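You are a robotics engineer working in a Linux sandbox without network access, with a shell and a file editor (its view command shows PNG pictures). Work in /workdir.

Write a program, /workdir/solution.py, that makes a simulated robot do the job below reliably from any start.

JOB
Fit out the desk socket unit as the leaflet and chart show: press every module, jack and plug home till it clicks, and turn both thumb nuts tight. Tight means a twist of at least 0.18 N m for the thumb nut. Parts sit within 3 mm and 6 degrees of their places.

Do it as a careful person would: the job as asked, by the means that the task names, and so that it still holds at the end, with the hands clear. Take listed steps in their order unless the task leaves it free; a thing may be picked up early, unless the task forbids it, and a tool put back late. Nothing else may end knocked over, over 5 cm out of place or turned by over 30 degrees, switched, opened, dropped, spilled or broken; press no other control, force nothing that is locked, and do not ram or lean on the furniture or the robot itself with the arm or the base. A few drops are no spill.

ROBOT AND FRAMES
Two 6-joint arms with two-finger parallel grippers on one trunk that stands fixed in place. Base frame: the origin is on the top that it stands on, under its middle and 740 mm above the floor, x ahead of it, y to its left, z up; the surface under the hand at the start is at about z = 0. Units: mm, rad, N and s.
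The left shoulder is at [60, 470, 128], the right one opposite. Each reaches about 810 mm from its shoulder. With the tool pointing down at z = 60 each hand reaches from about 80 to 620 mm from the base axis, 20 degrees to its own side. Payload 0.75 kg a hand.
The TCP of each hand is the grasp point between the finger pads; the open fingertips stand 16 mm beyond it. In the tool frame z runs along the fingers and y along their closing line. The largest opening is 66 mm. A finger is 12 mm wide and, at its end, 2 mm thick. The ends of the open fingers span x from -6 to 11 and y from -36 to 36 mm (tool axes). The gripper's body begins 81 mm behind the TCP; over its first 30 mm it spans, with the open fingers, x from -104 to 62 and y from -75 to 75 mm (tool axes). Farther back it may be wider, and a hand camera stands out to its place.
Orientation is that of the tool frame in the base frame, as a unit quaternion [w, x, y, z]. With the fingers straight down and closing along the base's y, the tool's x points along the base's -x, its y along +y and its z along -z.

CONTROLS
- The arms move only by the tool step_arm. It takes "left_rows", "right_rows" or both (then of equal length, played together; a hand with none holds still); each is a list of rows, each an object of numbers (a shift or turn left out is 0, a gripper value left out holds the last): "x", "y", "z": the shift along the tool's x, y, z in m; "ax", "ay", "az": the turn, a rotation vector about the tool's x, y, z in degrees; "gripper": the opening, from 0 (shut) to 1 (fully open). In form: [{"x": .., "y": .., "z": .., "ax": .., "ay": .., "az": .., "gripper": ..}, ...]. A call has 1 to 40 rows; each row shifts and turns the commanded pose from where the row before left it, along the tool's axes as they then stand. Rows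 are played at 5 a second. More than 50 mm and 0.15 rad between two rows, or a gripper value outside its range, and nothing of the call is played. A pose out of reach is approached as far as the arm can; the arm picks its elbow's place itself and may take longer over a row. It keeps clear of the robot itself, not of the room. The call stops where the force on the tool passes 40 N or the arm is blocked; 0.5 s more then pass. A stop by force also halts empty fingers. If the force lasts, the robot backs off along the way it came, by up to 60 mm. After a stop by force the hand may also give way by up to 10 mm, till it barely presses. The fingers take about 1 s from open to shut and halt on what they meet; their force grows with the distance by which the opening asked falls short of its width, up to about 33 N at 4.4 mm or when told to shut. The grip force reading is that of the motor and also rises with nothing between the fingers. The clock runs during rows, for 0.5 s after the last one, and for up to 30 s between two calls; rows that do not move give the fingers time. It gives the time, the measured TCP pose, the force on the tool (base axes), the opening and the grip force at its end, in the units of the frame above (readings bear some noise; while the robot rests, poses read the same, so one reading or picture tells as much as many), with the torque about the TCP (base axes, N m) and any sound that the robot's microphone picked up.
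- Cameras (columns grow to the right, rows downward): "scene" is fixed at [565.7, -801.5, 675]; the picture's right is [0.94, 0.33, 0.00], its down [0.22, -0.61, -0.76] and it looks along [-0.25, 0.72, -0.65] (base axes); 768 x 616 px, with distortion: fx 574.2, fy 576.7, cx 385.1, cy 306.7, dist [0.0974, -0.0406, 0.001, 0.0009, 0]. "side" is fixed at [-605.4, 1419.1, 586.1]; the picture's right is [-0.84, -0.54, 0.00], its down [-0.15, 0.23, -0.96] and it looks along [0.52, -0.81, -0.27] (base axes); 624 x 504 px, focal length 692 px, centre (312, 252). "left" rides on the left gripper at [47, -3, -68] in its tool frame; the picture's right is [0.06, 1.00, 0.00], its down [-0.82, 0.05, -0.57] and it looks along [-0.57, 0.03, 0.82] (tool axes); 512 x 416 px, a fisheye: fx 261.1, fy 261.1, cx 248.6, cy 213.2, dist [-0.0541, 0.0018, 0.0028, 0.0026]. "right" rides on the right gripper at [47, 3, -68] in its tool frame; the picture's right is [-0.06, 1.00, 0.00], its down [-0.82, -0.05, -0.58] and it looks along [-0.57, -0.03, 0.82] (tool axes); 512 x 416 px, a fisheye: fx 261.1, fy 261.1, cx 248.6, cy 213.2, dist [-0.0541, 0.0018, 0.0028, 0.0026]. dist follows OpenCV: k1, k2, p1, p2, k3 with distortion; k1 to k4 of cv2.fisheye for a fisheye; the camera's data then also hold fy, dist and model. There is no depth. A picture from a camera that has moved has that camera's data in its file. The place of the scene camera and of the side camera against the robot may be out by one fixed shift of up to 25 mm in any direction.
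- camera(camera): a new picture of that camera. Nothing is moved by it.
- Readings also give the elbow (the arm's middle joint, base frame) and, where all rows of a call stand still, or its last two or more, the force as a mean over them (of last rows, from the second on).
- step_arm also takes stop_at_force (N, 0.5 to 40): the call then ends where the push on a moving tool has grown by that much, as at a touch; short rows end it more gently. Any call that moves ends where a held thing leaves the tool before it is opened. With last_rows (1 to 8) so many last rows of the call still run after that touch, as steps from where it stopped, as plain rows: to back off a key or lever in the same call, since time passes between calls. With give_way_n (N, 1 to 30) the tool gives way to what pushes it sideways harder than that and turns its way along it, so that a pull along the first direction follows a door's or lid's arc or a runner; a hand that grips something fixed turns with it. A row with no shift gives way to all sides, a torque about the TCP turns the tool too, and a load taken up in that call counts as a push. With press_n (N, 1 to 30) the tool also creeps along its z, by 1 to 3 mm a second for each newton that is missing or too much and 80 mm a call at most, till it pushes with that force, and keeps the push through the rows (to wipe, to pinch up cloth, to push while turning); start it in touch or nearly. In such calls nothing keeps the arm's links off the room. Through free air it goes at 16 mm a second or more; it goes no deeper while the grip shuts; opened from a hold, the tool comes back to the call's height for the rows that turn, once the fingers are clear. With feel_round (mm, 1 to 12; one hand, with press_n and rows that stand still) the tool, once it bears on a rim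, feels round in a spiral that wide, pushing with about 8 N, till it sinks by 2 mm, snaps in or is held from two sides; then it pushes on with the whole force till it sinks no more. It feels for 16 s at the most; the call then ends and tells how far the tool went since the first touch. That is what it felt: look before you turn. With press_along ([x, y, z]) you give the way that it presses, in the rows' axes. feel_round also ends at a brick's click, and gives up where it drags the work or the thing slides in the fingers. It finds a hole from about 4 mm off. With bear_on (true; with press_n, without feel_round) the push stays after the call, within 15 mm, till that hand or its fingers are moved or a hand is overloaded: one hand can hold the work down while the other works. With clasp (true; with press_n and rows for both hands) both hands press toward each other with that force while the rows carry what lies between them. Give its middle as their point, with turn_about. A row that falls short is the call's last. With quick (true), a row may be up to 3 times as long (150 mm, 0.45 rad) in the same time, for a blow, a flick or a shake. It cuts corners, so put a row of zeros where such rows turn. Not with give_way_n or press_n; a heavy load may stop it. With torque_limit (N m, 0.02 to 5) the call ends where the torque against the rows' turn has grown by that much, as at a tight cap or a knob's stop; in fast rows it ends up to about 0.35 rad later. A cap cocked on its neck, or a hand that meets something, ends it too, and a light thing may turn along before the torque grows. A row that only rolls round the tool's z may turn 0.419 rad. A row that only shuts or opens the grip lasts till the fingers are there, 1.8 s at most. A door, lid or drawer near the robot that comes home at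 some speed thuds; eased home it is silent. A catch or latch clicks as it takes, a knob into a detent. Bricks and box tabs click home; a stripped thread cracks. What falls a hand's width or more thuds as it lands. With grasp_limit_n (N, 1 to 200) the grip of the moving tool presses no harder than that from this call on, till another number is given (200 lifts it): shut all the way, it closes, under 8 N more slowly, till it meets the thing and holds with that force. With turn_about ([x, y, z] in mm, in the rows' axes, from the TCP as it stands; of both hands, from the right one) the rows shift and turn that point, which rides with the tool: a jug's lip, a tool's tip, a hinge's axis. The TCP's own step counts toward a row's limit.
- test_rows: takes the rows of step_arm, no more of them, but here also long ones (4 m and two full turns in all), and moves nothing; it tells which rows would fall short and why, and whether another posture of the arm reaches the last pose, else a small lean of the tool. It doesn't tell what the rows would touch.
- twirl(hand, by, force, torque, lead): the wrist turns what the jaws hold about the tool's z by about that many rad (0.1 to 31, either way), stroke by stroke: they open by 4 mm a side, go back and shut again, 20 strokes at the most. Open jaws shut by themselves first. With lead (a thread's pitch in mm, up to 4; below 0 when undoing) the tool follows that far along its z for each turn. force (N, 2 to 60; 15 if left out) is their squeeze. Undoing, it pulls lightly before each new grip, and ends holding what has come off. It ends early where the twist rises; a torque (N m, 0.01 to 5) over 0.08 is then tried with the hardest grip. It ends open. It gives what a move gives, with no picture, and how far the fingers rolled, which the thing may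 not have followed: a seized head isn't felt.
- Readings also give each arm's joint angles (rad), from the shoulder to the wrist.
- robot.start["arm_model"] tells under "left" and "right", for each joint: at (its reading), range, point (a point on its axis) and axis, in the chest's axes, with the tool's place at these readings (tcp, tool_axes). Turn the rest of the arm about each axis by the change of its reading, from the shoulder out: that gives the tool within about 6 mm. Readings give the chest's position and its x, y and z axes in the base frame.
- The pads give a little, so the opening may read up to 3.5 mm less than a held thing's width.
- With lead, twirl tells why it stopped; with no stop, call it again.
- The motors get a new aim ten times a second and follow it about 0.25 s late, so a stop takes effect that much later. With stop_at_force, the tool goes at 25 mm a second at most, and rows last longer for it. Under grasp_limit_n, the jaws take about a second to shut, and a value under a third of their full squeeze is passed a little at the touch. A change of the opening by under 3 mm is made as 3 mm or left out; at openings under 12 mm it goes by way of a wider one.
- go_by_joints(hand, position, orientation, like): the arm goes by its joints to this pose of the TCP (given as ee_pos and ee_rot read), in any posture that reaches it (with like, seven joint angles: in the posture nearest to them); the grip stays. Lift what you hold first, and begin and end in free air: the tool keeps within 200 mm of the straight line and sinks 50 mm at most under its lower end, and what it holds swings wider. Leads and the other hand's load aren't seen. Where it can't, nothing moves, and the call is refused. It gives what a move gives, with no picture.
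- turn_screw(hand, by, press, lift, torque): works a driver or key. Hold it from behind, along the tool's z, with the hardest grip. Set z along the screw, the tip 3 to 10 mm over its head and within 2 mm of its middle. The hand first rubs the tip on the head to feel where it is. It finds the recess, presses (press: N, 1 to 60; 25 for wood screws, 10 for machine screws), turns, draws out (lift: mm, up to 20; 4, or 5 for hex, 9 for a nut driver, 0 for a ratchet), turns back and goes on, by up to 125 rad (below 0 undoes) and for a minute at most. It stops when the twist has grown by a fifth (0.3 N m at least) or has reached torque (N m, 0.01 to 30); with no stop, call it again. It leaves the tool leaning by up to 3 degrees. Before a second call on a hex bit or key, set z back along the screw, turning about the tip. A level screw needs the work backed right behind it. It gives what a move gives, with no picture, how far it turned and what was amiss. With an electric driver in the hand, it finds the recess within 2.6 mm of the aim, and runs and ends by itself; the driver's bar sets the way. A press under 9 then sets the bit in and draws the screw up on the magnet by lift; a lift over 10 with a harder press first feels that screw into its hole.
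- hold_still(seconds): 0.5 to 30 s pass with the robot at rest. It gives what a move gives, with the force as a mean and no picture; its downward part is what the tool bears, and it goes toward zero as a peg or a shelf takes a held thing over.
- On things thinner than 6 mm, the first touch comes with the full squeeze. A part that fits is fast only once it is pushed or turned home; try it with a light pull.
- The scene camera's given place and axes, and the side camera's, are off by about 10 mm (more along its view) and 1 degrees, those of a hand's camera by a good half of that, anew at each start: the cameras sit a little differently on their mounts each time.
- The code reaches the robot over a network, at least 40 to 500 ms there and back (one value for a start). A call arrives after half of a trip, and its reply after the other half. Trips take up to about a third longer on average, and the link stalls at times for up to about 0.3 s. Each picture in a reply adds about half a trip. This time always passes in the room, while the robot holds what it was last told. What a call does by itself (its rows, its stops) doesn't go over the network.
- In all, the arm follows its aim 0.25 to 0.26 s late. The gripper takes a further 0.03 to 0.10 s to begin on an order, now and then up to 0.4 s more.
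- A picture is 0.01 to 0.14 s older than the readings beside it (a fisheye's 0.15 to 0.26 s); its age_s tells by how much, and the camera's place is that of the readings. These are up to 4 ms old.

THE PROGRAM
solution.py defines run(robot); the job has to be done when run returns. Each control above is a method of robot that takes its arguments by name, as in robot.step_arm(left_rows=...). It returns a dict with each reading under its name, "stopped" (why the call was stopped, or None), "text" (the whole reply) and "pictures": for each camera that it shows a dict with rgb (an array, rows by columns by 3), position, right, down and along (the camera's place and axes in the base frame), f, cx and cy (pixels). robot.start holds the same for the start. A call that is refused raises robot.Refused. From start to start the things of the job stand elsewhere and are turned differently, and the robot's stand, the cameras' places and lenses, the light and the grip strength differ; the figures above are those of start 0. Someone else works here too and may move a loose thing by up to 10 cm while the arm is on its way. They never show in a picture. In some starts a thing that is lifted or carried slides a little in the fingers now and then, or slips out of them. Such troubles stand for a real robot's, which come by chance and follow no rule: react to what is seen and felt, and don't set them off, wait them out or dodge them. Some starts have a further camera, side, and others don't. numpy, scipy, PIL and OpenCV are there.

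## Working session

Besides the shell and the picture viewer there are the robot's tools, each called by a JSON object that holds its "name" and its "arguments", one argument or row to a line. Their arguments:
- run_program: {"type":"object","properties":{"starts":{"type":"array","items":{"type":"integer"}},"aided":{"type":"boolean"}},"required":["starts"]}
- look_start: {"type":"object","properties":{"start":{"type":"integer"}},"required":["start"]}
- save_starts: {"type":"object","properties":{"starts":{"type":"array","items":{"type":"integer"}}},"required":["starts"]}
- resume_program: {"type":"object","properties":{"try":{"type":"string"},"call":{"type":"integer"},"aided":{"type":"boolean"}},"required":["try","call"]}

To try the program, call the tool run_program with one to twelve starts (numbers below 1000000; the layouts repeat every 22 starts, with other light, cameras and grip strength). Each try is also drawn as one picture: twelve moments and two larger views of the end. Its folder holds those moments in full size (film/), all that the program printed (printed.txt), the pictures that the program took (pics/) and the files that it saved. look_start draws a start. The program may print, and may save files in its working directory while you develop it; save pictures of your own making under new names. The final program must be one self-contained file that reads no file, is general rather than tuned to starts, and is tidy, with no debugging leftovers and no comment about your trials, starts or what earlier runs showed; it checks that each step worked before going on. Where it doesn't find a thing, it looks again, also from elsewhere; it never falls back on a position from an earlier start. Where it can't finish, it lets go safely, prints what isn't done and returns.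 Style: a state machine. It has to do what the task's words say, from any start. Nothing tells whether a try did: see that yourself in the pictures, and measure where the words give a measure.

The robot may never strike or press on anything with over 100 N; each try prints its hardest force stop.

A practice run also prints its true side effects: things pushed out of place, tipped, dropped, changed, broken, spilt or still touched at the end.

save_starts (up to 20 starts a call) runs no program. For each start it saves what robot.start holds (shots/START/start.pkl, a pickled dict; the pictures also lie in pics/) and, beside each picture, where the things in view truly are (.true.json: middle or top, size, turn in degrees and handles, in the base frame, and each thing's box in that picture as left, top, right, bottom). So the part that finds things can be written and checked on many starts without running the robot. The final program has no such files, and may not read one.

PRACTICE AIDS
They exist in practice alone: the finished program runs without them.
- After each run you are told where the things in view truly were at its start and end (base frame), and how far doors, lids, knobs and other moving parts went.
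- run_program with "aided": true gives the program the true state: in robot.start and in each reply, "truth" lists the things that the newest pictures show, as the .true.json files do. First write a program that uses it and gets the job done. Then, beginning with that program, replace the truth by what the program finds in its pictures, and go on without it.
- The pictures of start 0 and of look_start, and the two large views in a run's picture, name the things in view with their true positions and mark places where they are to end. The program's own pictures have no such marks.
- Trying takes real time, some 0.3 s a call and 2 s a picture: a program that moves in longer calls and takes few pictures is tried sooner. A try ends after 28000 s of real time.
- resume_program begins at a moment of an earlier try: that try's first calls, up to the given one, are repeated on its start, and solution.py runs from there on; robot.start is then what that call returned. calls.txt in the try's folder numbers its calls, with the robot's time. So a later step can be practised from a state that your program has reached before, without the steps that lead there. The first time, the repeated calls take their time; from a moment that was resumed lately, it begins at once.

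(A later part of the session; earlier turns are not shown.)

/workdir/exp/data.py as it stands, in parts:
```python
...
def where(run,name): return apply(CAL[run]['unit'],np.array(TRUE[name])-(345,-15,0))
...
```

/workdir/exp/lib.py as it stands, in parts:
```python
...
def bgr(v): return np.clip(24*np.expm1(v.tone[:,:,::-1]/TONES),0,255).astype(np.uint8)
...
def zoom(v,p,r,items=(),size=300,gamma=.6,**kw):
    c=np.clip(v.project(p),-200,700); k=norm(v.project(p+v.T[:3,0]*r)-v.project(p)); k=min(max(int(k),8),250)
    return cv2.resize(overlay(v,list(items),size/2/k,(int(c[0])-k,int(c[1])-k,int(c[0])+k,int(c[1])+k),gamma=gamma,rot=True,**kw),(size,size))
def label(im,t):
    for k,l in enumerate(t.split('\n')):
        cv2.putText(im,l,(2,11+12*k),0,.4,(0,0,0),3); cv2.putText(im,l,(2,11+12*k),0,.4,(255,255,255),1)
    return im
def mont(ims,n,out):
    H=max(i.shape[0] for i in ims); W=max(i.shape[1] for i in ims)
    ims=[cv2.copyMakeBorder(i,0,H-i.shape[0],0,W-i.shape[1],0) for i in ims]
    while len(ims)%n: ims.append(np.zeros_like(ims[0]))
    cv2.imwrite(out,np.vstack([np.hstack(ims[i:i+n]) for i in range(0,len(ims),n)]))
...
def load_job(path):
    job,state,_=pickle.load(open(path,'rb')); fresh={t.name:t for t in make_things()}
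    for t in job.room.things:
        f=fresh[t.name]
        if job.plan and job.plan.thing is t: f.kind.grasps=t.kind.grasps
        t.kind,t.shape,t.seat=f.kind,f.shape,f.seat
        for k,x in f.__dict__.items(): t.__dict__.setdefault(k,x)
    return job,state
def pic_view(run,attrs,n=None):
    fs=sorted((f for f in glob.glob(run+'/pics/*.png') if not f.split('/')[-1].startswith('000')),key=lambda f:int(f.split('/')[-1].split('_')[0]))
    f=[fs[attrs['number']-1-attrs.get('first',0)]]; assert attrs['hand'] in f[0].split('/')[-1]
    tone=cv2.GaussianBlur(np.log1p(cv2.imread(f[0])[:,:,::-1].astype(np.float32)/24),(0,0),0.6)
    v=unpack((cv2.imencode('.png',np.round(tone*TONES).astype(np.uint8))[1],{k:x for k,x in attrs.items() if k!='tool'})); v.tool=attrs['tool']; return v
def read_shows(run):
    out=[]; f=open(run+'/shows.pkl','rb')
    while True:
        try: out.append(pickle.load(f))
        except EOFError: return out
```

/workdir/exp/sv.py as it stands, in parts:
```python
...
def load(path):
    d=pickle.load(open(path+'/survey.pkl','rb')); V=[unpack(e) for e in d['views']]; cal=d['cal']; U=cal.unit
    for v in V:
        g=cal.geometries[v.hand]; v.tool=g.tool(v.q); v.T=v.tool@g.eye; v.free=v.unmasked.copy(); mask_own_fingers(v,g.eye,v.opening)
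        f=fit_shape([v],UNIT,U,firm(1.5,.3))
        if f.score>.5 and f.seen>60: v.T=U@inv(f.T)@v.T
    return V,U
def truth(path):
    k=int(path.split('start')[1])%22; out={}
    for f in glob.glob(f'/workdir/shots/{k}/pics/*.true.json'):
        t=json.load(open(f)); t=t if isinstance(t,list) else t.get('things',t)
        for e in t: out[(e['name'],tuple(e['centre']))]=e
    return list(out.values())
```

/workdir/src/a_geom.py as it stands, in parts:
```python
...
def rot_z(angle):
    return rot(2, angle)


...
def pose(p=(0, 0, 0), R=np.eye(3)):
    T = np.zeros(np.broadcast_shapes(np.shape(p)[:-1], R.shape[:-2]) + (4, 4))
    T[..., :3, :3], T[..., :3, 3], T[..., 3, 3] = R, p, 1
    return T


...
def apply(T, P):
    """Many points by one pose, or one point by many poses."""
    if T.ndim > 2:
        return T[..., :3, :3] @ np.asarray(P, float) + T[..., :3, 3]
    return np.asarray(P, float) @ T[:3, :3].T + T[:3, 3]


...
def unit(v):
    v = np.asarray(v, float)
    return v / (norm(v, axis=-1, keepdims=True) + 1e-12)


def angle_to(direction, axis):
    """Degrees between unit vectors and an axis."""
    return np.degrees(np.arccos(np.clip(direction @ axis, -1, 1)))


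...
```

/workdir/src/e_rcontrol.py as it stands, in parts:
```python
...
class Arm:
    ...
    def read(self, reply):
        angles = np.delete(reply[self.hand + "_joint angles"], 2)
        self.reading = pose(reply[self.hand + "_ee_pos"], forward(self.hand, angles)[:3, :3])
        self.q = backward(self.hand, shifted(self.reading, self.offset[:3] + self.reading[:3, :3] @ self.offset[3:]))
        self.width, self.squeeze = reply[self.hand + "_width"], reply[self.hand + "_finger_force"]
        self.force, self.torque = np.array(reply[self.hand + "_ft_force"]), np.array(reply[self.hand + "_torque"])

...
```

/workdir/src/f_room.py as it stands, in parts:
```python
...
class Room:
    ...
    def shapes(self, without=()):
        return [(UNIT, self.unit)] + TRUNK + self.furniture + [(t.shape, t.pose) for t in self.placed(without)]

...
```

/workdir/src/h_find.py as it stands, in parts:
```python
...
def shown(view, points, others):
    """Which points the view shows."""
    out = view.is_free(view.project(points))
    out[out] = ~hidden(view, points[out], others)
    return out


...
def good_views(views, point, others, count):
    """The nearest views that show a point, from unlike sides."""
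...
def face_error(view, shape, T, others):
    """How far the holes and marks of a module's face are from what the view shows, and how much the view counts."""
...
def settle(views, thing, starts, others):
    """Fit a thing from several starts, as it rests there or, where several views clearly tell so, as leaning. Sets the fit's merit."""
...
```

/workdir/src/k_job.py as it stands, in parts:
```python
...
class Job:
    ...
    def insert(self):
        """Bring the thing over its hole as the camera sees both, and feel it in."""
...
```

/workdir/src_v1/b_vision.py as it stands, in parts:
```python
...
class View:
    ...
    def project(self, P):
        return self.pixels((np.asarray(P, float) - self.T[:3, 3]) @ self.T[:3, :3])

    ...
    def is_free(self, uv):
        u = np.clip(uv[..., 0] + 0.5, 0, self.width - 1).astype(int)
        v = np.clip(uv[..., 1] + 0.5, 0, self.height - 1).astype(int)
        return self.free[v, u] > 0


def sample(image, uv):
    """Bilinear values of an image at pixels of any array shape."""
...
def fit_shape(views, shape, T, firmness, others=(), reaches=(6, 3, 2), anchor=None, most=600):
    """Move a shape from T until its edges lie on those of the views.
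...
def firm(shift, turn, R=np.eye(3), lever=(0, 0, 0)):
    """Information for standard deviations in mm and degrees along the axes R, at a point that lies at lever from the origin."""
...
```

```bash
cd /workdir
cat > exp/sm.py <<'E'
import sys,glob,re,collections
for run in sorted(glob.glob('/workdir/runs/'+sys.argv[1]+'*'),key=lambda r:int(r.split('start')[-1])):
    L=open(run+'/log.txt').read().split('\n'); thing=None; tr=collections.Counter(); first={}; ins=collections.Counter()
    for l in L:
        w=l.split(' ',3)
        if len(w)<4: continue
        m=re.match(r'([A-Z_]+) (.*)',w[3])
        if m and m[1] in('TROUBLE','REFUSED'): k=(thing,m[2][:32]); tr[k]+=1; first.setdefault(k,w[0])
        elif m:
            thing=m[2].replace(' jack','').replace(' module','').replace(' thumb','')
            if m[1] in('INSERT','PRESS','SEEK','SET_DOWN','HAND_OVER'): ins[thing,m[1][:3]]+=1
    print(run.split('/')[-1],L[-2].split(' ')[:3],'many:',' '.join('%s/%s%d'%(*k,n) for k,n in ins.items() if n>2))
    for k,n in tr.items(): print('    ',first[k],k[0],':',k[1],'x%d'%n if n>1 else '')
E
python exp/sm.py 031
```

```text
031_start0 ['972', '2361', '87'] many: orange/INS6 orange/PRE12 yellow/INS5 yellow/PRE13
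     121 charging : it does not go in 
     447 orange : it does not go in 
031_start2 ['1420', '2643', '169'] many: yellow/INS6 yellow/PRE12 purple/INS5 purple/PRE13 orange/INS4 orange/PRE12 green/INS6 green/PRE12
     109 None : go_by_joints it found no way the 
     109 None : a move was cut short: out of rea 
     318 yellow : it does not go in 
     579 orange : a move was cut short: stopped in 
031_start3 ['928', '1742', '84'] many: purple/INS5 purple/PRE13 green/INS6 green/PRE12
     827 green : it does not go in 
031_start4 ['784', '2045', '132'] many: 
     183 white carrier : it does not go in 
     267 switch : it does not go in 
     745 charger : a move was cut short: out of rea x10
031_start6 ['905', '1877', '84'] many: purple/INS5 purple/PRE13 green/INS5 green/PRE13
031_start7 ['623', '1720', '124'] many: switch/HAN23
     387 switch : the fingers did not shut on it a x8
     485 switch : the fingers were held up x4
031_start8 ['878', '2019', '109'] many: charger/INS5 receiver/SEE5
     687 charger : it does not go in x3
     767 receiver : a thing left the fingers 
     852 receiver : the fingers did not shut on it a x2
031_start9 ['1654', '4088', '174'] many: receiver/INS4 memory stick/INS19
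     813 receiver : it does not go in 
     846 receiver : the fingers did not shut on it a x9
     865 memory stick : it does not go in x12
     1445 memory stick : a move was cut short: stopped in x4
031_start10 ['810', '1715', '105'] many: black carrier/HAN24 switch/HAN22 switch/SET3
     124 white socket : it does not go in 
     211 black carrier : the fingers did not shut on it a x9
     243 black carrier : the fingers were held up x4
     457 charging : it does not go in 
     569 switch : the fingers did not shut on it a x11
     791 switch : something is under it x2
031_start11 ['927', '1864', '98'] many: purple/INS4 purple/PRE12 green/INS5 green/PRE11
     510 orange : a move was cut short: out of rea x2
```

```bash
cd /workdir; grep -n "INSERT\|HAND_OVER" runs/031_start6/log.txt | awk '{printf "%s:%s_%s ", $1,$4,$5}' | cut -c1-900; echo; ./lg 031_start6 255 400 "APPROACH|CHOOSE|DECIDE|reached|TAKE |place 0|host 0|lying|pick" | head -90
```

```text
70:72:INSERT_white 104:93:INSERT_white 140:116:INSERT_red 174:138:INSERT_charging 249:186:INSERT_blank 280:205:INSERT_black 328:235:INSERT_switch 361:255:HAND_OVER_purple 376:267:INSERT_purple 468:328:INSERT_purple 589:406:HAND_OVER_orange 606:419:INSERT_orange 642:441:HAND_OVER_yellow 659:454:INSERT_yellow 692:473:HAND_OVER_green 707:485:INSERT_green 799:545:INSERT_green 893:606:INSERT_green 988:668:INSERT_purple 1080:728:INSERT_purple 1172:788:INSERT_purple 1227:821:INSERT_green 1319:880:INSERT_green 

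255   load 0.86 0.74 [0.5 -0.1 -0.8] [-0.1 -0.6 0.1] 14.8
255   next 3.3 left tilt 105
255   HAND_OVER purple jack
255   meet [324.7 62.2 137.9] site 24.3 20.7 V 105
257   load 0.81 0.62 [0.2 0.1 -0.4] [0.1 0.3 -0.1] 14.8
261   offered 0.67 [0.5 -1.5 -0.1 -0.2 0.1 0.2]
263   shut 19.8 20.7 [0.2 -1.5 0.1]
266   load 0.80 0.57 [-0.3 0.2 0.6] [-0.3 0.5 0.3] 19.8
267   next 0.2 right tilt 0
267   INSERT purple jack
271   load 0.78 0.53 [0.3 0.2 -1.0] [-0.1 -0.4 0.0] 19.8
274   over [0.1 -0.2 2.9] [-0.6 -0.8 0.0]
275   TEXT [-0.4, -0.2, -16.9] | sank
276   felt [1.3 0.4 1.4] [-0.8 -1.6 0.2]
277   load 0.84 0.67 [-0.5 0.1 -0.2] [-0.1 -1.0 0.2] 19.8
277   in? [0.9 0.4 1.3 0.8 -0.3 -0.0]
279   INSPECT purple jack
280   seated 0.88 0.73 [0.5 0.0 2.0 0.1 0.8 -0.1]
281   PRESS purple jack
283   seated 0.88 0.76 [0.8 -0.0 2.0 0.1 0.1 -0.1]
285   push 10 62.4 [1.3 3.0 10.8]
286   push 18 62.4 [-0.7 -0.7 17.0]
287   push 26 62.3 [3.1 1.9 28.0]
288   push 32 62.3 [3.6 2.9 36.8]
289   push 32 62.3 [2.3 2.3 37.2]
292   INSPECT purple jack
293   seated 0.89 0.77 [0.4 -0.0 2.1 0.1 0.9 -0.1]
294   PRESS purple jack
296   seated 0.89 0.77 [0.5 -0.0 1.7 -0.0 0.5 -0.3]
298   push 10 62.5 [-0.2 0.2 8.7]
299   push 18 62.4 [-0.5 -0.5 17.9]
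300   push 26 62.4 [0.4 0.4 26.3]
301   push 32 62.4 [-1.7 -0.9 32.5]
302   push 32 62.3 [0.8 1.3 34.2]
305   INSPECT purple jack
306   seated 0.89 0.77 [0.4 -0.0 2.0 0.1 0.8 0.0]
307   PRESS purple jack
309   seated 0.90 0.80 [0.8 -0.4 2.2 -0.5 0.2 -0.2]
311   push 10 62.4 [1.4 0.2 7.9]
312   push 18 62.3 [2.8 1.5 18.6]
313   push 26 62.2 [2.8 4.8 27.3]
314   push 32 62.2 [4.8 5.4 35.5]
315   push 32 62.2 [5.5 6.4 35.9]
318   INSPECT purple jack
319   seated 0.89 0.77 [0.4 -0.1 2.2 0.4 0.8 -0.1]
326   shut 19.8 20.7 [0.3 0.8 -0.1]
328   load 0.80 0.56 [0.7 0.5 0.8] [-0.4 1.8 0.0] 19.8
328   next 0.2 right tilt 2
328   INSERT purple jack
331   load 0.81 0.60 [-0.4 -0.1 0.1] [-0.0 -0.7 0.1] 19.8
335   over [-1.0 -0.5 5.2] [-0.6 -0.8 0.0]
336   TEXT [0.5, 0.2, -0.5]
337   felt [0.3 0.9 0.6] [-1.3 -1.4 -0.8]
338   load 0.81 0.63 [-0.0 -0.1 -0.1] [0.2 0.2 -0.1] 19.8
338   in? [0.2 0.6 0.6 0.9 0.0 1.9]
340   INSPECT purple jack
341   seated 0.88 0.75 [0.0 0.0 0.9 -0.3 -0.2 0.6]
342   PRESS purple jack
344   seated 0.89 0.77 [0.0 0.0 1.2 -0.4 -0.2 0.7]
346   push 10 62.5 [1.4 2.3 10.7]
347   push 18 62.5 [-1.4 -2.3 16.2]
348   push 26 62.4 [3.5 3.4 27.7]
349   push 32 62.4 [1.6 1.3 30.4]
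350   push 32 62.4 [1.6 3.8 36.8]
353   INSPECT purple jack
354   seated 0.88 0.73 [0.1 0.0 1.0 -0.3 -0.2 1.1]
355   PRESS purple jack
357   seated 0.90 0.80 [0.0 0.0 1.4 -0.4 -0.3 0.7]
359   push 10 62.3 [-0.2 -0.8 8.7]
360   push 18 62.2 [0.8 1.8 19.5]
361   push 26 62.1 [1.5 2.6 30.3]
362   push 32 62.1 [-0.5 0.4 33.3]
363   push 32 62.1 [-0.2 -1.5 34.2]
366   INSPECT purple jack
367   seated 0.89 0.75 [0.0 -0.0 0.8 -0.3 -0.1 1.0]
368   PRESS purple jack
370   seated 0.89 0.78 [0.0 0.0 1.2 -0.4 -0.2 1.0]
372   push 10 62.2 [1.7 1.8 11.5]
373   push 18 62.2 [-0.4 1.2 18.4]
374   push 26 62.1 [2.5 4.7 28.6]
375   push 32 62.1 [2.3 0.7 33.9]
376   push 32 62.1 [1.5 2.7 32.5]
379   INSPECT purple jack
380   seated 0.89 0.76 [-0.0 0.0 1.0 -0.4 -0.1 1.1]
387   shut 28.2 28.8 [-1.9 -1.8 0.2]
389   load 0.81 0.60 [-0.4 -0.1 -0.4] [-0.1 -0.6 -0.8] 28.2
389   next 7.2 right tilt 90
389   SET_DOWN orange jack
389   down at [280.0 -0.0 8.5] [-1.0 0.0 0.1]
391   load 0.87 0.74 [-0.1 0.1 0.4] [-0.1 0.8 -0.2] 28.2
```

```bash
cd /workdir; cat exp/sh.py; python - <<'E'
import sys; sys.path.insert(0,'/workdir/exp')
from lib import *
ims=[]
for s in (8,2,6,0):
    run='runs/031_start%d'%s
    sh=[e for e in read_shows(run) if e['tag']=='seated' and 'carrier' in e['name']]
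    for name in ('black carrier','white carrier'):
        e=[x for x in sh if x['name']==name][-1]; v=pic_view(run,e['view']); v.T=e['view']['T']
        T=e['T']; X,Y=np.meshgrid(np.arange(30,-30,-.25),np.arange(30,-30,-.25),indexing='ij')
        uv=v.project(np.stack([X+T[0,3],Y+T[1,3],X*0+T[2,3]+42],-1)); im=sample(bgr(v),uv); im=(255*(im/im.max())**.6).astype(np.uint8)
        ims.append(label(im,'%d %s'%(s,name)))
mont(ims,4,'v/a.png')
E
```

```text
"""python exp/sh.py RUN n1 n2 .. [r=60] [size=250] [cols=4] : zoomed fits (n or a-b ranges); tag=xx filters"""
import sys; sys.path.insert(0,'/workdir/exp')
from lib import *
run=glob.glob('/workdir/runs/%s'%sys.argv[1])[0]; o=dict(r=45,size=250,cols=4,tag='',ov=1,out='/workdir/v/a.png'); ns=[]
for a in sys.argv[2:]:
    if '=' in a: k,v=a.split('='); o[k]=type(o[k])(v)
    elif '-' in a: ns+=range(int(a.split('-')[0]),int(a.split('-')[1])+1)
    else: ns.append(int(a))
th={t.name:t for t in make_things()}; ims=[]
for s in read_shows(run):
    if s['n'] in ns and o['tag'] in s['tag']:
        v=pic_view(run,s['view'],s['n']-int(os.environ.get('SKIP',0))); sh=th[s['name']].shape
        ims.append(label(zoom(v,apply(s['T'],sh.middle if s['at'] is None else s['at']),o['r'],[(sh,s['T'])]*o['ov'],o['size']),'%d %s %s'%(s['n'],s['tag'],s['name'])))
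mont(ims,o['cols'],o['out'])
```

View /workdir/v/a.png

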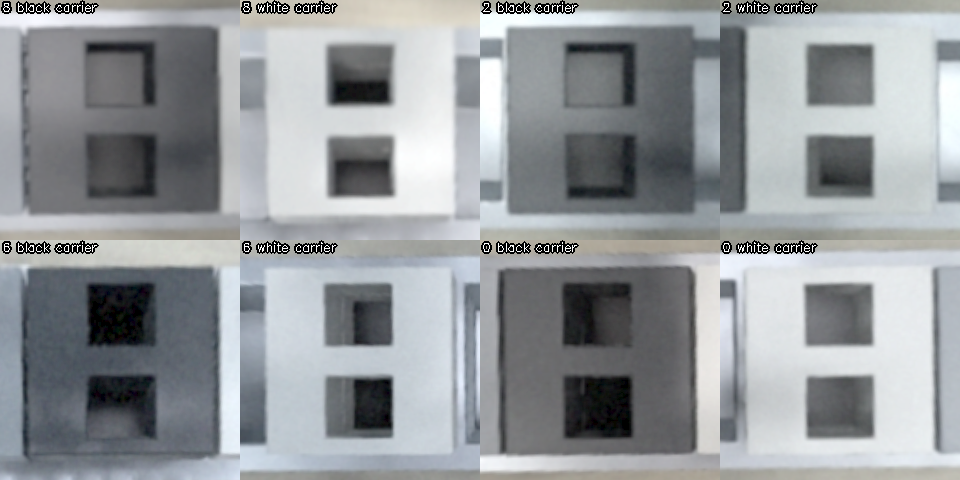

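```bash
cd /workdir; cat > exp/asym.py <<'E'
import sys; sys.path.insert(0,'/workdir/exp')
from lib import *
def truths(run):
    out={}; f=open(run+'/truth.pkl','rb')
    while True:
        try: n,t=pickle.load(f); out[n]=t
        except EOFError: return out
def items(names,pat='runs/031*'):
    for run in sorted(glob.glob('/workdir/'+pat)):
        tr=truths(run)
        for e in read_shows(run):
            if e['name'] in names and e['n'] in tr:
                T=e['T']; mid=apply(T,(0,0,21)); L=tr[e['n']]; L=L['things'] if isinstance(L,dict) else L
                if not L: continue
                t=min(L,key=lambda t:norm(np.array(t['centre'])-mid))
                if norm(np.array(t['centre'])-mid)>10 or T[2,2]<.9: continue
                d=(np.degrees(np.arctan2(T[1,0],T[0,0]))-(t['yaw']+90)+180)%360-180
                if abs(d)>160: T=T@pose(R=rot_z(np.pi))
                elif abs(d)>20: continue
                v=pic_view(run,e['view']); v.T=e['view']['T']
                yield run,e,v,T
if __name__=='__main__':
  rows=[]
  for name in ('black carrier','white carrier','charging module'):
    U,V=np.meshgrid(np.arange(26,-26,-.3),np.arange(26,-26,-.3),indexing='ij'); acc={}; cnt=[0]*5
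    for run,e,v,T in items([name]):
        for k in range(5):
            if k==0: P=np.stack([U,V,U*0+42],-1); n=EZ
            else:
                R=rot_z((k-1)*np.pi/2); z=U+21; P=np.stack([np.where(z>30,23.45,21.35),-V,z],-1)@R.T; n=R[:,0]
                if e['tag']=='seated': continue
            sq=(T[:3,:3]@n)@unit(v.T[:3,3]-apply(T,P[87,87]))
            if sq<(.75 if k==0 else .4): continue
            uv=v.project(apply(T,P)); im=sample(v.tone,uv); w=v.is_free(uv)[...,None]*1.
            core=w[30:-30,30:-30,0]>0
            if core.mean()<.6: continue
            im=im-np.median(im[30:-30,30:-30][core],0); a=acc.setdefault(k,[0,1e-6]); a[0]=a[0]+im*w*sq**2; a[1]=a[1]+w*sq**2; cnt[k]+=1
    for k in range(5):
        im=np.clip(150+2.5*acc[k][0]/acc[k][1],0,255).astype(np.uint8)[:,:,::-1].copy() if k in acc else np.zeros(U.shape+(3,),np.uint8)
        rows.append(label(im,'%s %s n=%d'%(name[:7],['top','+x','+y','-x','-y'][k],cnt[k])))
  mont(rows,5,'/workdir/v/a.png')
E
python exp/asym.py
```

```text
(no output)
```

View /workdir/v/a.png

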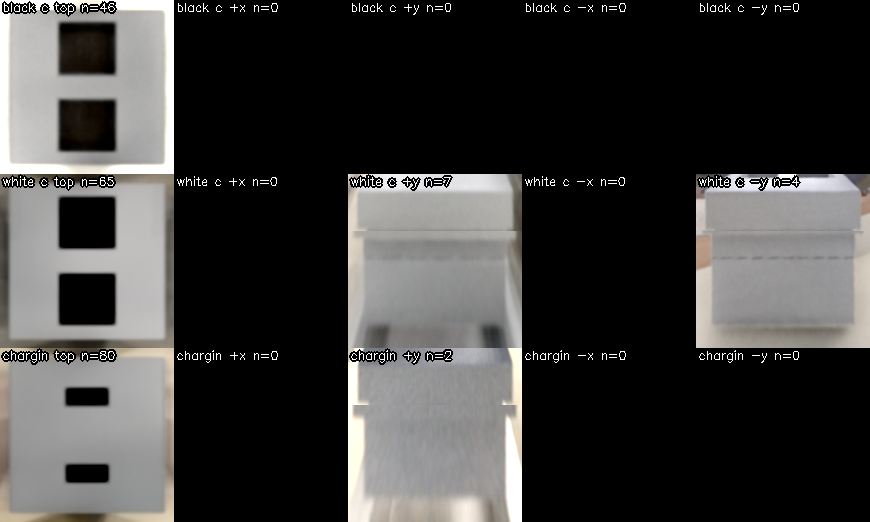

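```bash
cd /workdir; cat > exp/asym2.py <<'E'
import sys; sys.path.insert(0,'/workdir/exp')
from asym import *
rows=[]; U,V=np.meshgrid(np.arange(26,-26,-.3),np.arange(26,-26,-.3),indexing='ij'); acc={}; cnt=collections.Counter()
names=('black carrier','white carrier','charging module')
for run in sorted(glob.glob('/workdir/runs/031*')):
    w=pickle.load(open(run+'/wide.pkl','rb')); views=[pic_view(run,a) for a in w['views']]
    st=sorted(glob.glob(run+'/st/*.pkl'),key=lambda f:int(f.split('/')[-1][:-4]))[0]; job,_=load_job(st)
    s=int(run.split('start')[-1]); L=json.load(open(glob.glob(f'/workdir/shots/{s}/pics/*scene*.true.json')[0]))['things']
    for th in job.room.things:
        if th.name not in names or th.pose is None or th.pose[2,2]<.9: continue
        T=th.pose; t=min(L,key=lambda t:norm(np.array(t['centre'])-th.middle)); d=(np.degrees(np.arctan2(T[1,0],T[0,0]))-(t['yaw']+90)+180)%360-180
        if abs(d)>160: T=T@pose(R=rot_z(np.pi))
        elif abs(d)>20: continue
        others=job.room.shapes([th])
        for v in views:
            if norm(v.T[:3,3]-th.middle)>380: continue
            f=fit_shape([v],th.shape,T,firm(1.5,.5),others)
            if f.score<.5: continue
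            for k in range(1,5):
                R=rot_z((k-1)*np.pi/2); z=U+21; P=np.stack([np.where(z>30,23.45,21.35),-V,z],-1)@R.T; n=R[:,0]
                sq=(T[:3,:3]@n)@unit(v.T[:3,3]-apply(T,P[87,87]))
                if sq<.45 or shown(v,apply(f.T,P[40:140:20,30:150:20].reshape(-1,3)),others).mean()<.95: continue
                im=sample(v.tone,v.project(apply(f.T,P))); im=im-np.median(im[30:-30,30:-30].reshape(-1,3),0)
                a=acc.setdefault((th.name,k),[0,1e-6]); a[0]=a[0]+im*sq**2; a[1]+=sq**2; cnt[th.name,k]+=1
for name in names:
    for k in range(1,5):
        a=acc.get((name,k),[np.zeros(U.shape+(3,)),1]); rows.append(label(np.clip(150+3*a[0]/a[1],0,255).astype(np.uint8)[:,:,::-1].copy(),'%s %s n=%d'%(name[:7],['top','+x','+y','-x','-y'][k],cnt[name,k])))
mont(rows,4,'/workdir/v/a.png')
E
sed -i 's/^from lib import \*/from lib import *\nimport json/' exp/asym.py; python exp/asym2.py; for s in 0 3 6 8 9 11; do echo start $s; grep -E "INSERT.*jack|heard|felt|seated|INSERT" runs/031_start$s/log.txt | awk '/INSERT/{j=($6=="jack"); n=$5; if(j && !(n in seen)){seen[n]=1; printf "\n  %s:", n; p=1} else p=0; next} p&&/heard/{printf " SNAP"} p&&/felt/{printf " felt %s",$7} p&&/seated/{printf " z%s",$9}'; echo; done | cut -c1-110
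```

```text
start 0

  green: felt 1.7] z1.6 z2.8 SNAP z2.2
  orange: felt -0.0] z-0.1 z-0.7 z-0.0 z-0.6 z-0.2 z0.3 z-0.0
  purple: felt 2.1] z2.5 z2.8 SNAP z1.6
  yellow: felt 0.4] z1.5 z0.4 z-0.2 z-0.5 z-0.6 z-0.5 z-0.2
start 3

  purple: felt 0.7] z0.2 z0.5 z0.1 z0.5 z-0.1 z0.4 z0.0
  yellow: SNAP felt -0.8] z-0.9
  orange: SNAP felt -0.4] z0.3
  green: felt -0.9] z2.4 z2.2 z1.9 z2.3 z1.8 z2.2 z2.2
start 6

  purple: felt 1.4] z2.0 z2.0 z2.1 z1.7 z2.0 z2.2 z2.2
  orange: SNAP felt 0.1] z-0.2
  yellow: SNAP felt -0.1] z-0.1
  green: felt 0.3] z0.7 z1.3 z0.8 z0.9 z0.8 z0.6 z0.9
start 8

  yellow: SNAP felt -0.3] z0.5
  purple: felt 2.0] z0.0 z1.6 SNAP z0.8
  orange: SNAP felt -0.5] z0.3
  green: SNAP felt 0.2] z0.8 felt 1.7] felt 1.6] felt -2.3] felt -1.9] felt -1.6]
start 9

  yellow: SNAP felt -0.3] z-0.2
  orange: felt 0.9] z1.7 z2.3 SNAP z0.7
  green: felt 1.1] z1.9 z2.0 SNAP z0.8
  purple: felt 1.6] z3.1 z3.2 SNAP z2.3 felt 2.6] felt 2.3] felt -1.8] felt -1.5]
start 11

  purple: felt 0.3] z3.0 z2.8 z2.7 z2.9 z2.6 z3.4 z3.0
  green: felt 0.3] z0.7 z0.1 z0.2 z0.1 z0.2 z0.1 z0.2
  yellow: SNAP felt -0.6] z0.2
  orange: SNAP felt -0.3] z-0.1
```

View /workdir/v/a.png

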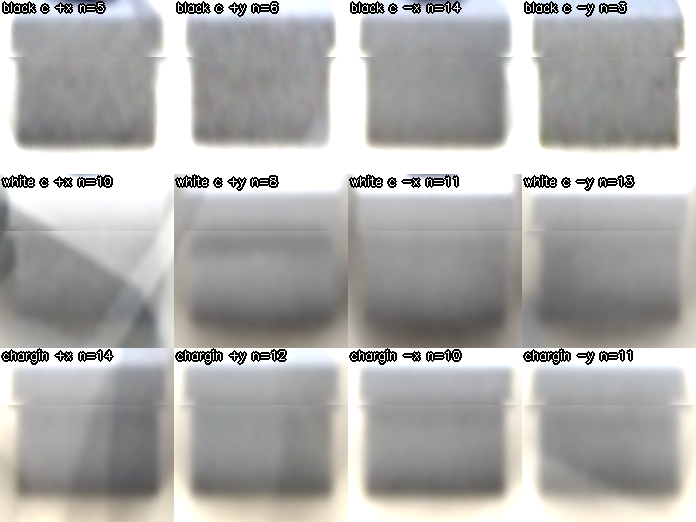

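```bash
cd /workdir
W=120 ./lg 031_start7 365 430 "APPROACH|CHOOSE|DECIDE|TAKE |place 0|host 0" | head -60; python exp/sh.py 031_start7 380-392 r=60 size=240 cols=4
```

```text
365   seek 2 ((switch, 0.65, [288.0 42.0 24.0]))
365   seek 2 ((switch, 0.67, [288.0 42.0 24.0]))
365   pick 4.5 right site 38.5 46.8 open 62.8 tilt 0 skew 0 [288.4 42.3 23.8]
368   lying 0.58 0.40 [0.4 -0.4 0.0 -0.0 -0.2 -6.4]
368   pick 4.5 right site 38.5 46.8 open 62.8 tilt 0 skew 0 [288.9 41.8 23.8]
370   lying 0.55 0.47 [0.7 -0.0 0.0 -0.1 -0.0 3.0]
371   reached [-1.1 0.1 0.4] [-0.9 -3.0 -0.9]
372   shut 47.2 46.8 [-1.4 -1.8 -0.3]
374   load 0.77 0.80 [8.0 -0.0 8.6] [-0.0 -12.1 -0.1] 47.2
374   next 3.8 right tilt 168
374   HAND_OVER switch
374   meet [325.3 15.2 144.3] site 38.5 46.8 V 168
376   load 0.78 0.86 [-1.6 0.0 7.4] [-0.1 0.7 0.2] 47.2
376   next 3.8 right tilt 169
376   HAND_OVER switch
376   meet [325.5 19.0 144.8] site 38.5 46.8 V 169
378   load 0.76 0.84 [-0.0 -0.0 0.0] [0.1 0.0 -0.0] 47.2
382   offered 0.31 [-0.4 -1.0 0.3 0.2 -0.1 0.1]
383   load 0.69 0.75 [0.0 0.0 -0.1] [-0.0 0.4 0.1] 47.2
384   reached [1.3 1.4 1.1] [-0.5 1.1 -0.1]
385   reached [0.3 -1.6 0.9] [0.6 -0.3 0.3]
386   shut 0.0 46.8 [-0.3 -0.6 0.6]
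387   TROUBLE the fingers did not shut on it as they should
387   RECOVER switch
390   load 0.70 0.76 [-0.0 -0.1 -0.0] [0.0 -0.0 0.1] 47.2
390   next 3.8 right tilt 169
390   HAND_OVER switch
390   meet [323.4 18.9 148.7] site 38.5 46.8 V 169
393   load 0.78 0.84 [-0.0 -0.0 0.1] [0.0 -0.4 -0.1] 47.2
397   offered 0.32 [0.5 0.6 -0.7 -0.2 0.1 -0.3]
398   load 0.67 0.69 [0.0 -0.0 -0.1] [0.0 0.4 -0.1] 47.2
399   reached [0.7 -1.4 0.2] [0.9 -0.1 0.4]
400   reached [-0.3 0.6 -0.4] [0.4 -0.4 0.4]
401   shut 0.0 46.8 [0.7 0.3 0.0]
402   TROUBLE the fingers did not shut on it as they should
402   RECOVER switch
405   load 0.67 0.70 [0.0 -0.0 -0.1] [0.0 -0.1 0.1] 47.2
405   next 4.1 right tilt 169
405   HAND_OVER switch
405   meet [332.1 19.0 142.5] site 38.5 46.8 V 162
408   load 0.76 0.85 [-0.0 0.0 -0.0] [-0.1 -0.3 0.4] 47.2
412   offered 0.30 [-0.2 0.4 -0.5 0.3 0.3 0.0]
413   load 0.72 0.77 [0.1 -0.1 -0.1] [0.0 0.2 0.3] 47.0
414   reached [0.2 0.8 -0.3] [-0.2 1.2 0.1]
415   shut 0.0 46.8 [0.2 -0.2 -1.2]
416   TROUBLE the fingers did not shut on it as they should
416   RECOVER switch
419   load 0.72 0.76 [-0.0 0.0 -0.1] [-0.0 0.2 0.1] 47.0
419   next 4.1 right tilt 169
419   HAND_OVER switch
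419   meet [322.8 -80.2 181.9] site 38.5 46.8 V 162
422   load 0.74 0.79 [0.0 -0.0 -0.1] [0.0 -0.4 -0.2] 47.0
426   offered 0.27 [-0.0 1.2 -1.1 -0.1 0.4 -0.2]
427   load 0.73 0.77 [1.7 -0.1 -7.6] [0.0 0.2 0.0] 47.0
428   next 4.1 right tilt 169
428   HAND_OVER switch
428   meet [322.2 -83.9 180.9] site 38.5 46.8 V 162
```

View /workdir/v/a.png

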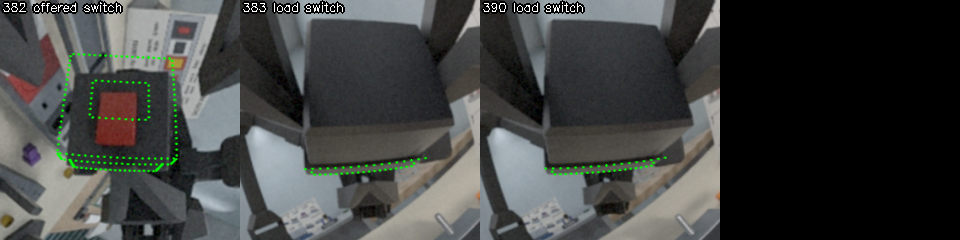

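```bash
cd /workdir; sed -n '/^def module_shape/,/^def jack_shape/p' src/d_things.py; W=120 ./lg 031_start7 0 365 "CHOOSE|DECIDE|TAKE |place 0|host 0| cal |reached" | awk '/APPROACH/{p=($0~/switch/); next} p' | head -50; sed -n '/^def seen_points/,/^def best_starts/p' src/b_vision.py
```

```text
def module_shape(face):
    shape = Shape(2.5)
    shape.block(42.7, 42.7, 2, 30, skip=("+z",), solid=False)
    shape.solid((-21.4, -21.4, 0), (21.4, 21.4, 30))
    shape.block(46.8, 46.8, 30, 42)
    x, y, sx, sy = {"socket": (0, 9.5, 4.6, 4.6), "usb": (11.5, 0, 5.1, 12.5), "carrier": (11.5, 0, 15.3, 16.8),
                    "rocker": (0, 0, 23.4, 16.6), "blank": (0, 0, 0, 0)}[face]
    grid = level_shifts(15, 1.2) + (0, 0, 42)
    beyond = (np.abs(np.abs(grid[:, :2]) - (x, y)) - (sx / 2, sy / 2)).max(1)
    shape.face, shape.marked = grid[np.abs(beyond - 0.3) > 1.5], beyond[np.abs(beyond - 0.3) > 1.5] < 0
    for side in (-1, 1):
        if face == "socket":
            shape.circle(0, y * side, 42, sx)
        elif face in ("usb", "carrier"):
            shape.rectangle(x * side, 0, 42, sx, sy)
    if face == "socket":
        shape.circle(0, 0, 42, 38.2, weight=0.6)
    if face == "rocker":
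        shape.rectangle(0, 0, 45.5, sx, sy, 0.4)
        shape.solid((-sx / 2, -sy / 2, 42), (sx / 2, sy / 2, 48), inset=2.9)
        shape.face[shape.marked, 2], shape.rocker = 45.5, True
    return shape.done()


def jack_shape(port):
316   pick 4.1 right site 38.5 46.8 open 62.8 tilt 19 skew 0 [129.6 -195.2 21.9]
318   lying 0.68 0.41 [-1.6 0.1 0.1 -0.0 0.1 2.2]
318   pick 3.9 right site 38.5 46.8 open 62.8 tilt 20 skew 0 [128.8 -195.5 22.0]
320   lying 0.65 0.35 [-0.0 -0.4 0.1 -0.2 0.2 -0.5]
322   shut 44.3 46.8 [-0.2 1.5 1.5]
324   load 0.68 0.36 [-3.3 -0.4 4.6] [-0.6 5.9 0.5] 44.3
324   next 3.1 right tilt 99
324   HAND_OVER switch
324   meet [336.4 -64.7 110.3] site 38.5 46.8 V 99
326   load 0.65 0.36 [0.7 0.0 -0.8] [-0.6 0.0 -0.0] 44.3
330   offered 0.33 [-0.2 0.3 1.7 -0.1 0.2 0.5]
331   load 0.66 0.39 [0.0 0.2 -0.1] [-0.3 0.0 -0.1] 44.1
334   shut 47.7 46.8 [1.3 -1.0 -1.5]
337   load 0.58 0.29 [18.8 0.2 -38.5] [-0.1 113.1 -0.2] 47.7
338   next 0.2 left tilt 0
338   INSERT switch
341   load 0.60 0.27 [18.8 0.0 -64.3] [-0.1 114.8 0.0] 47.5
345   over [-0.6 -0.1 2.6] [-0.6 0.8 0.0]
346   TEXT [0.1, 3.5, -0.4]
347   felt [1.0 -1.5 29.2] [0.2 -0.4 0.4]
348   load 0.57 0.27 [16.3 -0.2 -43.3] [-0.0 115.0 0.2] 47.5
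348   in? [0.7 -1.3 29.0 -3.1 -0.8 -3.9]
351   load 0.63 0.33 [29.5 0.0 -49.2] [-0.1 114.5 0.0] 47.5
352   next 7.3 left tilt 115
352   HAND_OVER switch
352   meet [332.4 71.3 115.9] site 38.5 46.8 V 114
354   load 0.62 0.33 [8.7 -0.0 9.1] [-0.1 -23.1 0.2] 47.5
354   next inf left tilt 91
361   SEEK switch
361   seek 0 ((switch, 0.00, None))
363   seek 1 ((switch, 0.00, None))
365   seek 2 ((switch, 0.65, [288.0 42.0 24.0]))
365   seek 2 ((switch, 0.67, [288.0 42.0 24.0]))
365   pick 4.5 right site 38.5 46.8 open 62.8 tilt 0 skew 0 [288.4 42.3 23.8]
def seen_points(view, shape, T, others=(), most=600):
    """Indices of the edge points of a shape at T that the view shows."""
    eye = apply(inv(T), view.T[:3, 3])
    index = np.flatnonzero(shape.facing(eye))
    index = index[view.is_free(view.project(apply(T, shape.points[index])))]
    if len(index) > most:
        index = index[np.linspace(0, len(index) - 1, most).astype(int)]
    index = index[~shaded(eye, shape.points[index], shape.cores)]
    return index[~hidden(view, apply(T, shape.points[index]), others)]


# ---------------------------------------------------------------- fitting a shape to the edges of pictures

class Edges:
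    """The steps of brightness that a view has across the edges of a shape at one pose."""

    def __init__(self, view, shape, T, index, reach):
        self.view = view
        local = shape.points[index]
        P = apply(T, local)
        uv = view.project(P)
        along = view.project(P + shape.tangents[index] @ T[:3, :3].T * 0.2) - uv
        length = norm(along, axis=1)
        along /= length[:, None] + 1e-9
        self.local, self.uv, self.across = local, uv, along[:, ::-1] * (1, -1)
        self.weight = shape.weights[index] * np.minimum(length * 5 * shape.pitch / 2, 1.0)
        self.index = index
        half = int(math.ceil(reach / 0.75)) + 2
        steps = np.arange(-half, half + 1) * 0.75
        grid = uv[:, None] + self.across[:, None] * steps[:, None]
        profile = sum(sample(view.tone, grid + along[:, None] * s) for s in (-1.2, 0, 1.2)) / (3 * TONES)
        slope = norm(profile[:, 2:] - profile[:, :-2], axis=2) * (view.is_free(grid[:, 1:-1]))
        a, b, c = slope[:, :-2], slope[:, 1:-1], slope[:, 2:]
        peak = np.where((b > a) & (b >= c) & (a > 0) & (c > 0), b, 0)
        offset = steps[2:-2] + 0.75 * np.clip(0.5 * (a - c) / np.minimum(a - 2 * b + c, -1e-6), -0.5, 0.5)
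        best = np.argsort(-peak, axis=1)[:, :4]
        self.offset = np.take_along_axis(offset, best, 1)
        strength = np.take_along_axis(peak, best, 1) ** 2
        self.strength = strength / (strength + FAINT ** 2)

    def misfit(self, T, spread):
        """For each point: the way to the likeliest step (pixels), how sure that is, and the pixels' gradient."""
        P = apply(T, self.local)
        uv = self.view.project(P)
        gap = self.offset - ((uv - self.uv) * self.across).sum(1)[:, None]
        trust = self.strength / (1 + (gap / spread) ** 2) ** 2
        pick = trust.argmax(1)[:, None]
        gradient = ((self.view.project(P + np.eye(3)[:, None] * 0.1) - uv) * self.across).sum(2).T * 10
        return np.take_along_axis(gap, pick, 1)[:, 0], np.take_along_axis(trust, pick, 1)[:, 0], gradient, P


class Fit:
    """A fitted pose with its score (0 to 1), the weight of edge seen and the information in the pictures."""

    def __init__(self, T, score=0.0, seen=0.0, information=None):
        self.T, self.score, self.seen, self.information, self.merit = T, score, seen, information, 0.0


def fit_shape(views, shape, T, firmness, others=(), reaches=(6, 3, 2), anchor=None, most=600):
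    """Move a shape from T until its edges lie on those of the views.

    firmness is the information (6 x 6, for a nudge of the pose) that ties it to anchor."""
    anchor = T if anchor is None else anchor
    fit = Fit(T)
    for reach in reaches:
        sets = [Edges(v, shape, T, seen_points(v, shape, T, others, most), reach) for v in views]
        sets = [e for e in sets if len(e.local) > 5]
        if not sets:
            return Fit(T)
        for spread in (reach * 0.7, reach * 0.5, max(reach * 0.35, 0.8)):
            H, g, hit, total = np.zeros((6, 6)), np.zeros(6), 0.0, 0.0
            for edges in sets:
                gap, trust, gradient, P = edges.misfit(T, spread)
                J = np.c_[gradient, np.cross(P - T[:3, 3], gradient)]
                w = trust * edges.weight / max(spread, 1.0) ** 2
                H += J.T @ (J * w[:, None])
                g += J.T @ (gap * w)
                hit, total = hit + (trust * edges.weight).sum(), total + edges.weight.sum()
            T = nudged(T, np.linalg.solve(H + firmness, g + firmness @ difference(anchor, T)))
        fit = Fit(T, hit / max(total, 1e-6), total, H)
    return fit


def firm(shift, turn, R=np.eye(3), lever=(0, 0, 0)):
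    """Information for standard deviations in mm and degrees along the axes R, at a point that lies at lever from the origin."""
    sd = np.r_[np.broadcast_to(shift, 3), np.radians(np.broadcast_to(turn, 3))]
    carry = np.eye(6)
    carry[:3, 3:] = np.cross(np.eye(3), lever).T
    carry = np.kron(np.eye(2), R.T) @ carry
    return carry.T @ np.diag(1 / sd ** 2) @ carry


# ---------------------------------------------------------------- searching for a shape

def edge_maps(view):
    """For eight directions, how much of an edge runs that way near each pixel of the picture at half size."""
    if view.maps is None:
        gx, gy = (cv2.Sobel(view.tone, cv2.CV_32F, i, 1 - i, scale=0.19 / TONES) for i in (1, 0))
        xx, yy, xy = (gx * gx).sum(2), (gy * gy).sum(2), (gx * gy).sum(2)
        power = xx + yy
        level = power / (power + (1.3 * FAINT) ** 2) * view.free
        c, s = (xx - yy) / (power + 1e-9), 2 * xy / (power + 1e-9)
        maps = [cv2.GaussianBlur(level * (np.maximum(c * math.cos(a) + s * math.sin(a), 0) ** 2 - 0.15), (0, 0), 1.2)[::2, ::2]
                for a in circle_steps(45)]
        view.maps = np.clip(np.array(maps) * 127, -127, 127).astype(np.int8)
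    return view.maps


def scan(views, shape, T, shifts, others=(), most=70):
    """How well a shape's outline lies on the edges of the views at each of many shifts from T."""
    scores, total = np.zeros(len(shifts)), 1e-6
    for view in views:
        maps, index = edge_maps(view), seen_points(view, shape, T, others, most)
        P = apply(T, shape.points[index])
        along = view.project(P + shape.tangents[index] @ T[:3, :3].T * 0.2) - view.project(P)
        weight = shape.weights[index] * np.minimum(norm(along, axis=1) * 2.5 * shape.pitch, 1.0)
        way = np.round(np.arctan2(-along[:, 0], along[:, 1]) / (math.pi / 8)).astype(int) % 8
        local, moves = (a.astype(np.float32) for a in (apply(inv(view.T), P), shifts @ view.T[:3, :3]))
        for i in range(0, len(shifts), 400):
            uv = (view.pixels(local + moves[i:i + 400, None]) / 2 + 0.5).astype(int)
            scores[i:i + 400] += maps[way, np.clip(uv[..., 1], 0, maps.shape[1] - 1), np.clip(uv[..., 0], 0, maps.shape[2] - 1)] @ weight
        total += 127 * weight.sum()
    return scores / total


def level_shifts(reach, step, reach_y=None):
    """A square grid of shifts along x and y."""
    xs, ys = (np.arange(-(r // step), r // step + 1) * step for r in (reach, reach_y or reach))
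    return np.stack(np.meshgrid(xs, ys, [0.0]), -1).reshape(-1, 3)


def best_starts(views, shape, poses, shifts, count, others=(), most=70, apart=4.0):
```

```bash
cd /workdir; for s in 0 2 3 4 6 7 8 9 10 11; do echo "== $s"; awk '/CHOOSE/{exit} /unit|seek|TROUBLE/' runs/031_start$s/log.txt | cut -d' ' -f1,4- | awk 'NR==1{print} NR>1{last=$0; n++} END{print n, last}' | cut -c1-200; done; cat > exp/first.py <<'E'
"""errors of the first poses against the truth"""
import sys; sys.path.insert(0,'/workdir/exp')
from lib import *
import json
for run in sorted(glob.glob('/workdir/runs/'+sys.argv[1]+'*'),key=lambda r:int(r.split('start')[-1])):
    st=sorted(glob.glob(run+'/st/*.pkl'),key=lambda f:int(f.split('/')[-1][:-4]))[0]; job,_=load_job(st)
    s=int(run.split('start')[-1])%22; L=json.load(open(glob.glob(f'/workdir/shots/{s}/pics/*scene*.true.json')[0]))['things']
    fr=[t for t in L if t['name']=='top frame'][0]; off=job.room.unit[:3,3]-(345 if fr['centre'][0]>420 else 295,round((fr['centre'][1]+15)/50)*50-15,0); out=[]
    for th in job.room.things:
        if th.kind in (NUT,PLUG):
            if th.merit<.75 or th.pose[2,2]<.95: out.append('%s m%.2f up%.1f'%(th.name,th.merit,th.pose[2,2] if th.pose is not None else 0))
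            continue
        if th.pose is None: out.append(th.name+' NONE'); continue
        t=min(L,key=lambda t:norm(np.array(t['centre'])+off-th.middle)); d=norm(np.array(t['centre'])+off-th.middle); tilt=angle_to(th.pose[:3,2],EZ)
        if d>5 or (th.kind is MODULE and abs(tilt-t['tilt'])>10) or th.merit<.7: out.append('%s m%.2f d%.0f tilt %.0f/%.0f'%(th.name,th.merit,d,tilt,t['tilt']))
    print(s,off[:2],'; '.join(out))
E
python exp/first.py 031
```

```text
== 0
64 unit [345.9 -10.9 0.0] ()
1 64 seek 30 ()
== 2
65 unit [344.3 -66.5 0.0] ((charger, 0.58))
18 109 TROUBLE a move was cut short: out of reach
== 3
66 unit [355.2 -60.9 0.0] ((safety plug, 0.66))
1 66 seek 30 ((safety plug, 0.79, [212.0 33.0 13.0]))
== 4
66 unit [293.5 34.2 0.0] ()
1 66 seek 30 ()
== 6
64 unit [345.3 -11.2 0.0] ()
1 64 seek 30 ()
== 7
67 unit [344.8 -66.5 0.0] ((switch, 0.67), (safety plug, 0.56))
23 127 seek 52 ((safety plug, 0.59, [247.0 3.0 39.0]))
== 8
64 unit [342.7 -12.5 0.0] ((switch, 0.62), (right thumb nut, 0.53))
3 75 seek 34 ((right thumb nut, 0.85, [190.0 -505.0 9.0]))
== 9
64 unit [351.3 -9.4 0.0] ()
1 64 seek 30 ()
== 10
65 unit [294.0 -63.4 0.0] ((switch, 0.68), (black carrier, 0.65))
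2 69 seek 32 ((switch, 0.67, [258.0 -449.0 23.0]), (black carrier, 0.70, [64.0 -235.0 22.0]))
== 11
64 unit [345.8 -15.9 0.0] ()
1 64 seek 30 ()
0 [0.9  4.07] red socket m0.84 d5 tilt 0/0
2 [-0.68 -1.54] charger m0.56 d256 tilt 90/0
3 [10.22  4.15] safety plug m0.79 up0.7
4 [-1.49 -0.82] 
6 [0.29 3.8 ] 
7 [-0.24 -1.53] switch m0.69 d2 tilt 86/0; safety plug m0.59 up-0.9
8 [-2.32  2.48] 
9 [6.33 5.62] white socket m0.79 d5 tilt 0/0
10 [-0.99  1.64] switch m0.67 d3 tilt 86/0; black carrier m0.70 d5 tilt 85/0
11 [ 0.78 -0.87] 
```

```bash
cd /workdir; cat > exp/t_mod.py <<'E'
import sys; sys.path.insert(0,'/workdir/exp')
from lib import *
import json
def load(run):
    w=pickle.load(open(run+'/wide.pkl','rb')); views=[pic_view(run,a) for a in w['views']]
    st=sorted(glob.glob(run+'/st/*.pkl'),key=lambda f:int(f.split('/')[-1][:-4]))[0]; job,_=load_job(st)
    s=int(run.split('start')[-1])%22; L=json.load(open(glob.glob(f'/workdir/shots/{s}/pics/*scene*.true.json')[0]))['things']
    fr=[t for t in L if t['name']=='top frame'][0]; off=job.room.unit[:3,3]-(345 if fr['centre'][0]>420 else 295,round((fr['centre'][1]+15)/50)*50-15,0)
    return views,job,L,off
if __name__=='__main__':
  ims=[]
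  for s,names in ((7,['switch']),(8,['switch']),(10,['switch','black carrier']),(9,['switch'])):
    views,job,L,off=load('runs/031_start%d'%s); room=job.room
    for name in names:
        th=[t for t in room.things if t.name==name][0]; t=L[1 if name=='switch' else 5]
        T=pose((np.array(t['centre'])+off)*(1,1,0),rot_z(rad(t['yaw']+90))); others=room.shapes([x for x in room.things if x.colour=='black' and x.kind is MODULE])
        V=good_views(views,apply(T,(0,0,12)),others,4); f=settle(V,th,[T],others)
        print(s,name,'merit %.2f score %.2f'%(f.merit,f.score),[tuple(np.round(face_error(v,th.shape,f.T,others),2).tolist()) for v in V],[round(fit_shape([v],th.shape,f.T,firm(.7,.2),others,reaches=(3,)).score,2) for v in V])
        ims+=[zoom(v,apply(f.T,th.shape.middle),45,[(th.shape,f.T)]*(k<2),150) for k,v in enumerate(V[:2]+V)]
  mont(ims,6,'v/a.png')
E
python exp/t_mod.py; sed -n '/^COLOURS/,/^def module_shape/p' src/d_things.py | head -60
```

```text
7 switch merit 0.06 score 0.38 [(0.1, 0.29), (0.44, 0.28), (0.44, 0.54), (0.44, 0.08)] [np.float64(0.5), np.float64(0.47), np.float64(0.36), np.float64(0.41)]
8 switch merit 0.58 score 0.54 [(0.09, 0.26), (0.04, 0.24), (0.1, 0.46), (0.1, 0.02)] [np.float64(0.66), np.float64(0.67), np.float64(0.62), np.float64(0.55)]
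10 switch merit 0.29 score 0.48 [(0.34, 0.67), (0.09, 0.24), (0.17, 0.03), (0.44, 0.1)] [np.float64(0.6), np.float64(0.77), np.float64(0.63), np.float64(0.27)]
10 black carrier merit 0.42 score 0.44 [(0.18, 0.97), (0.0, 0.06), (0.18, 0.01), (0.45, 0.01)] [np.float64(0.89), np.float64(0.68), np.float64(0.44), np.float64(0.27)]
9 switch merit 0.70 score 0.52 [(0.04, 0.24), (0.17, 0.03), (0.0, 0.0), (0.18, 0.01)] [np.float64(0.7), np.float64(0.65), np.float64(0.57), np.float64(0.66)]
```

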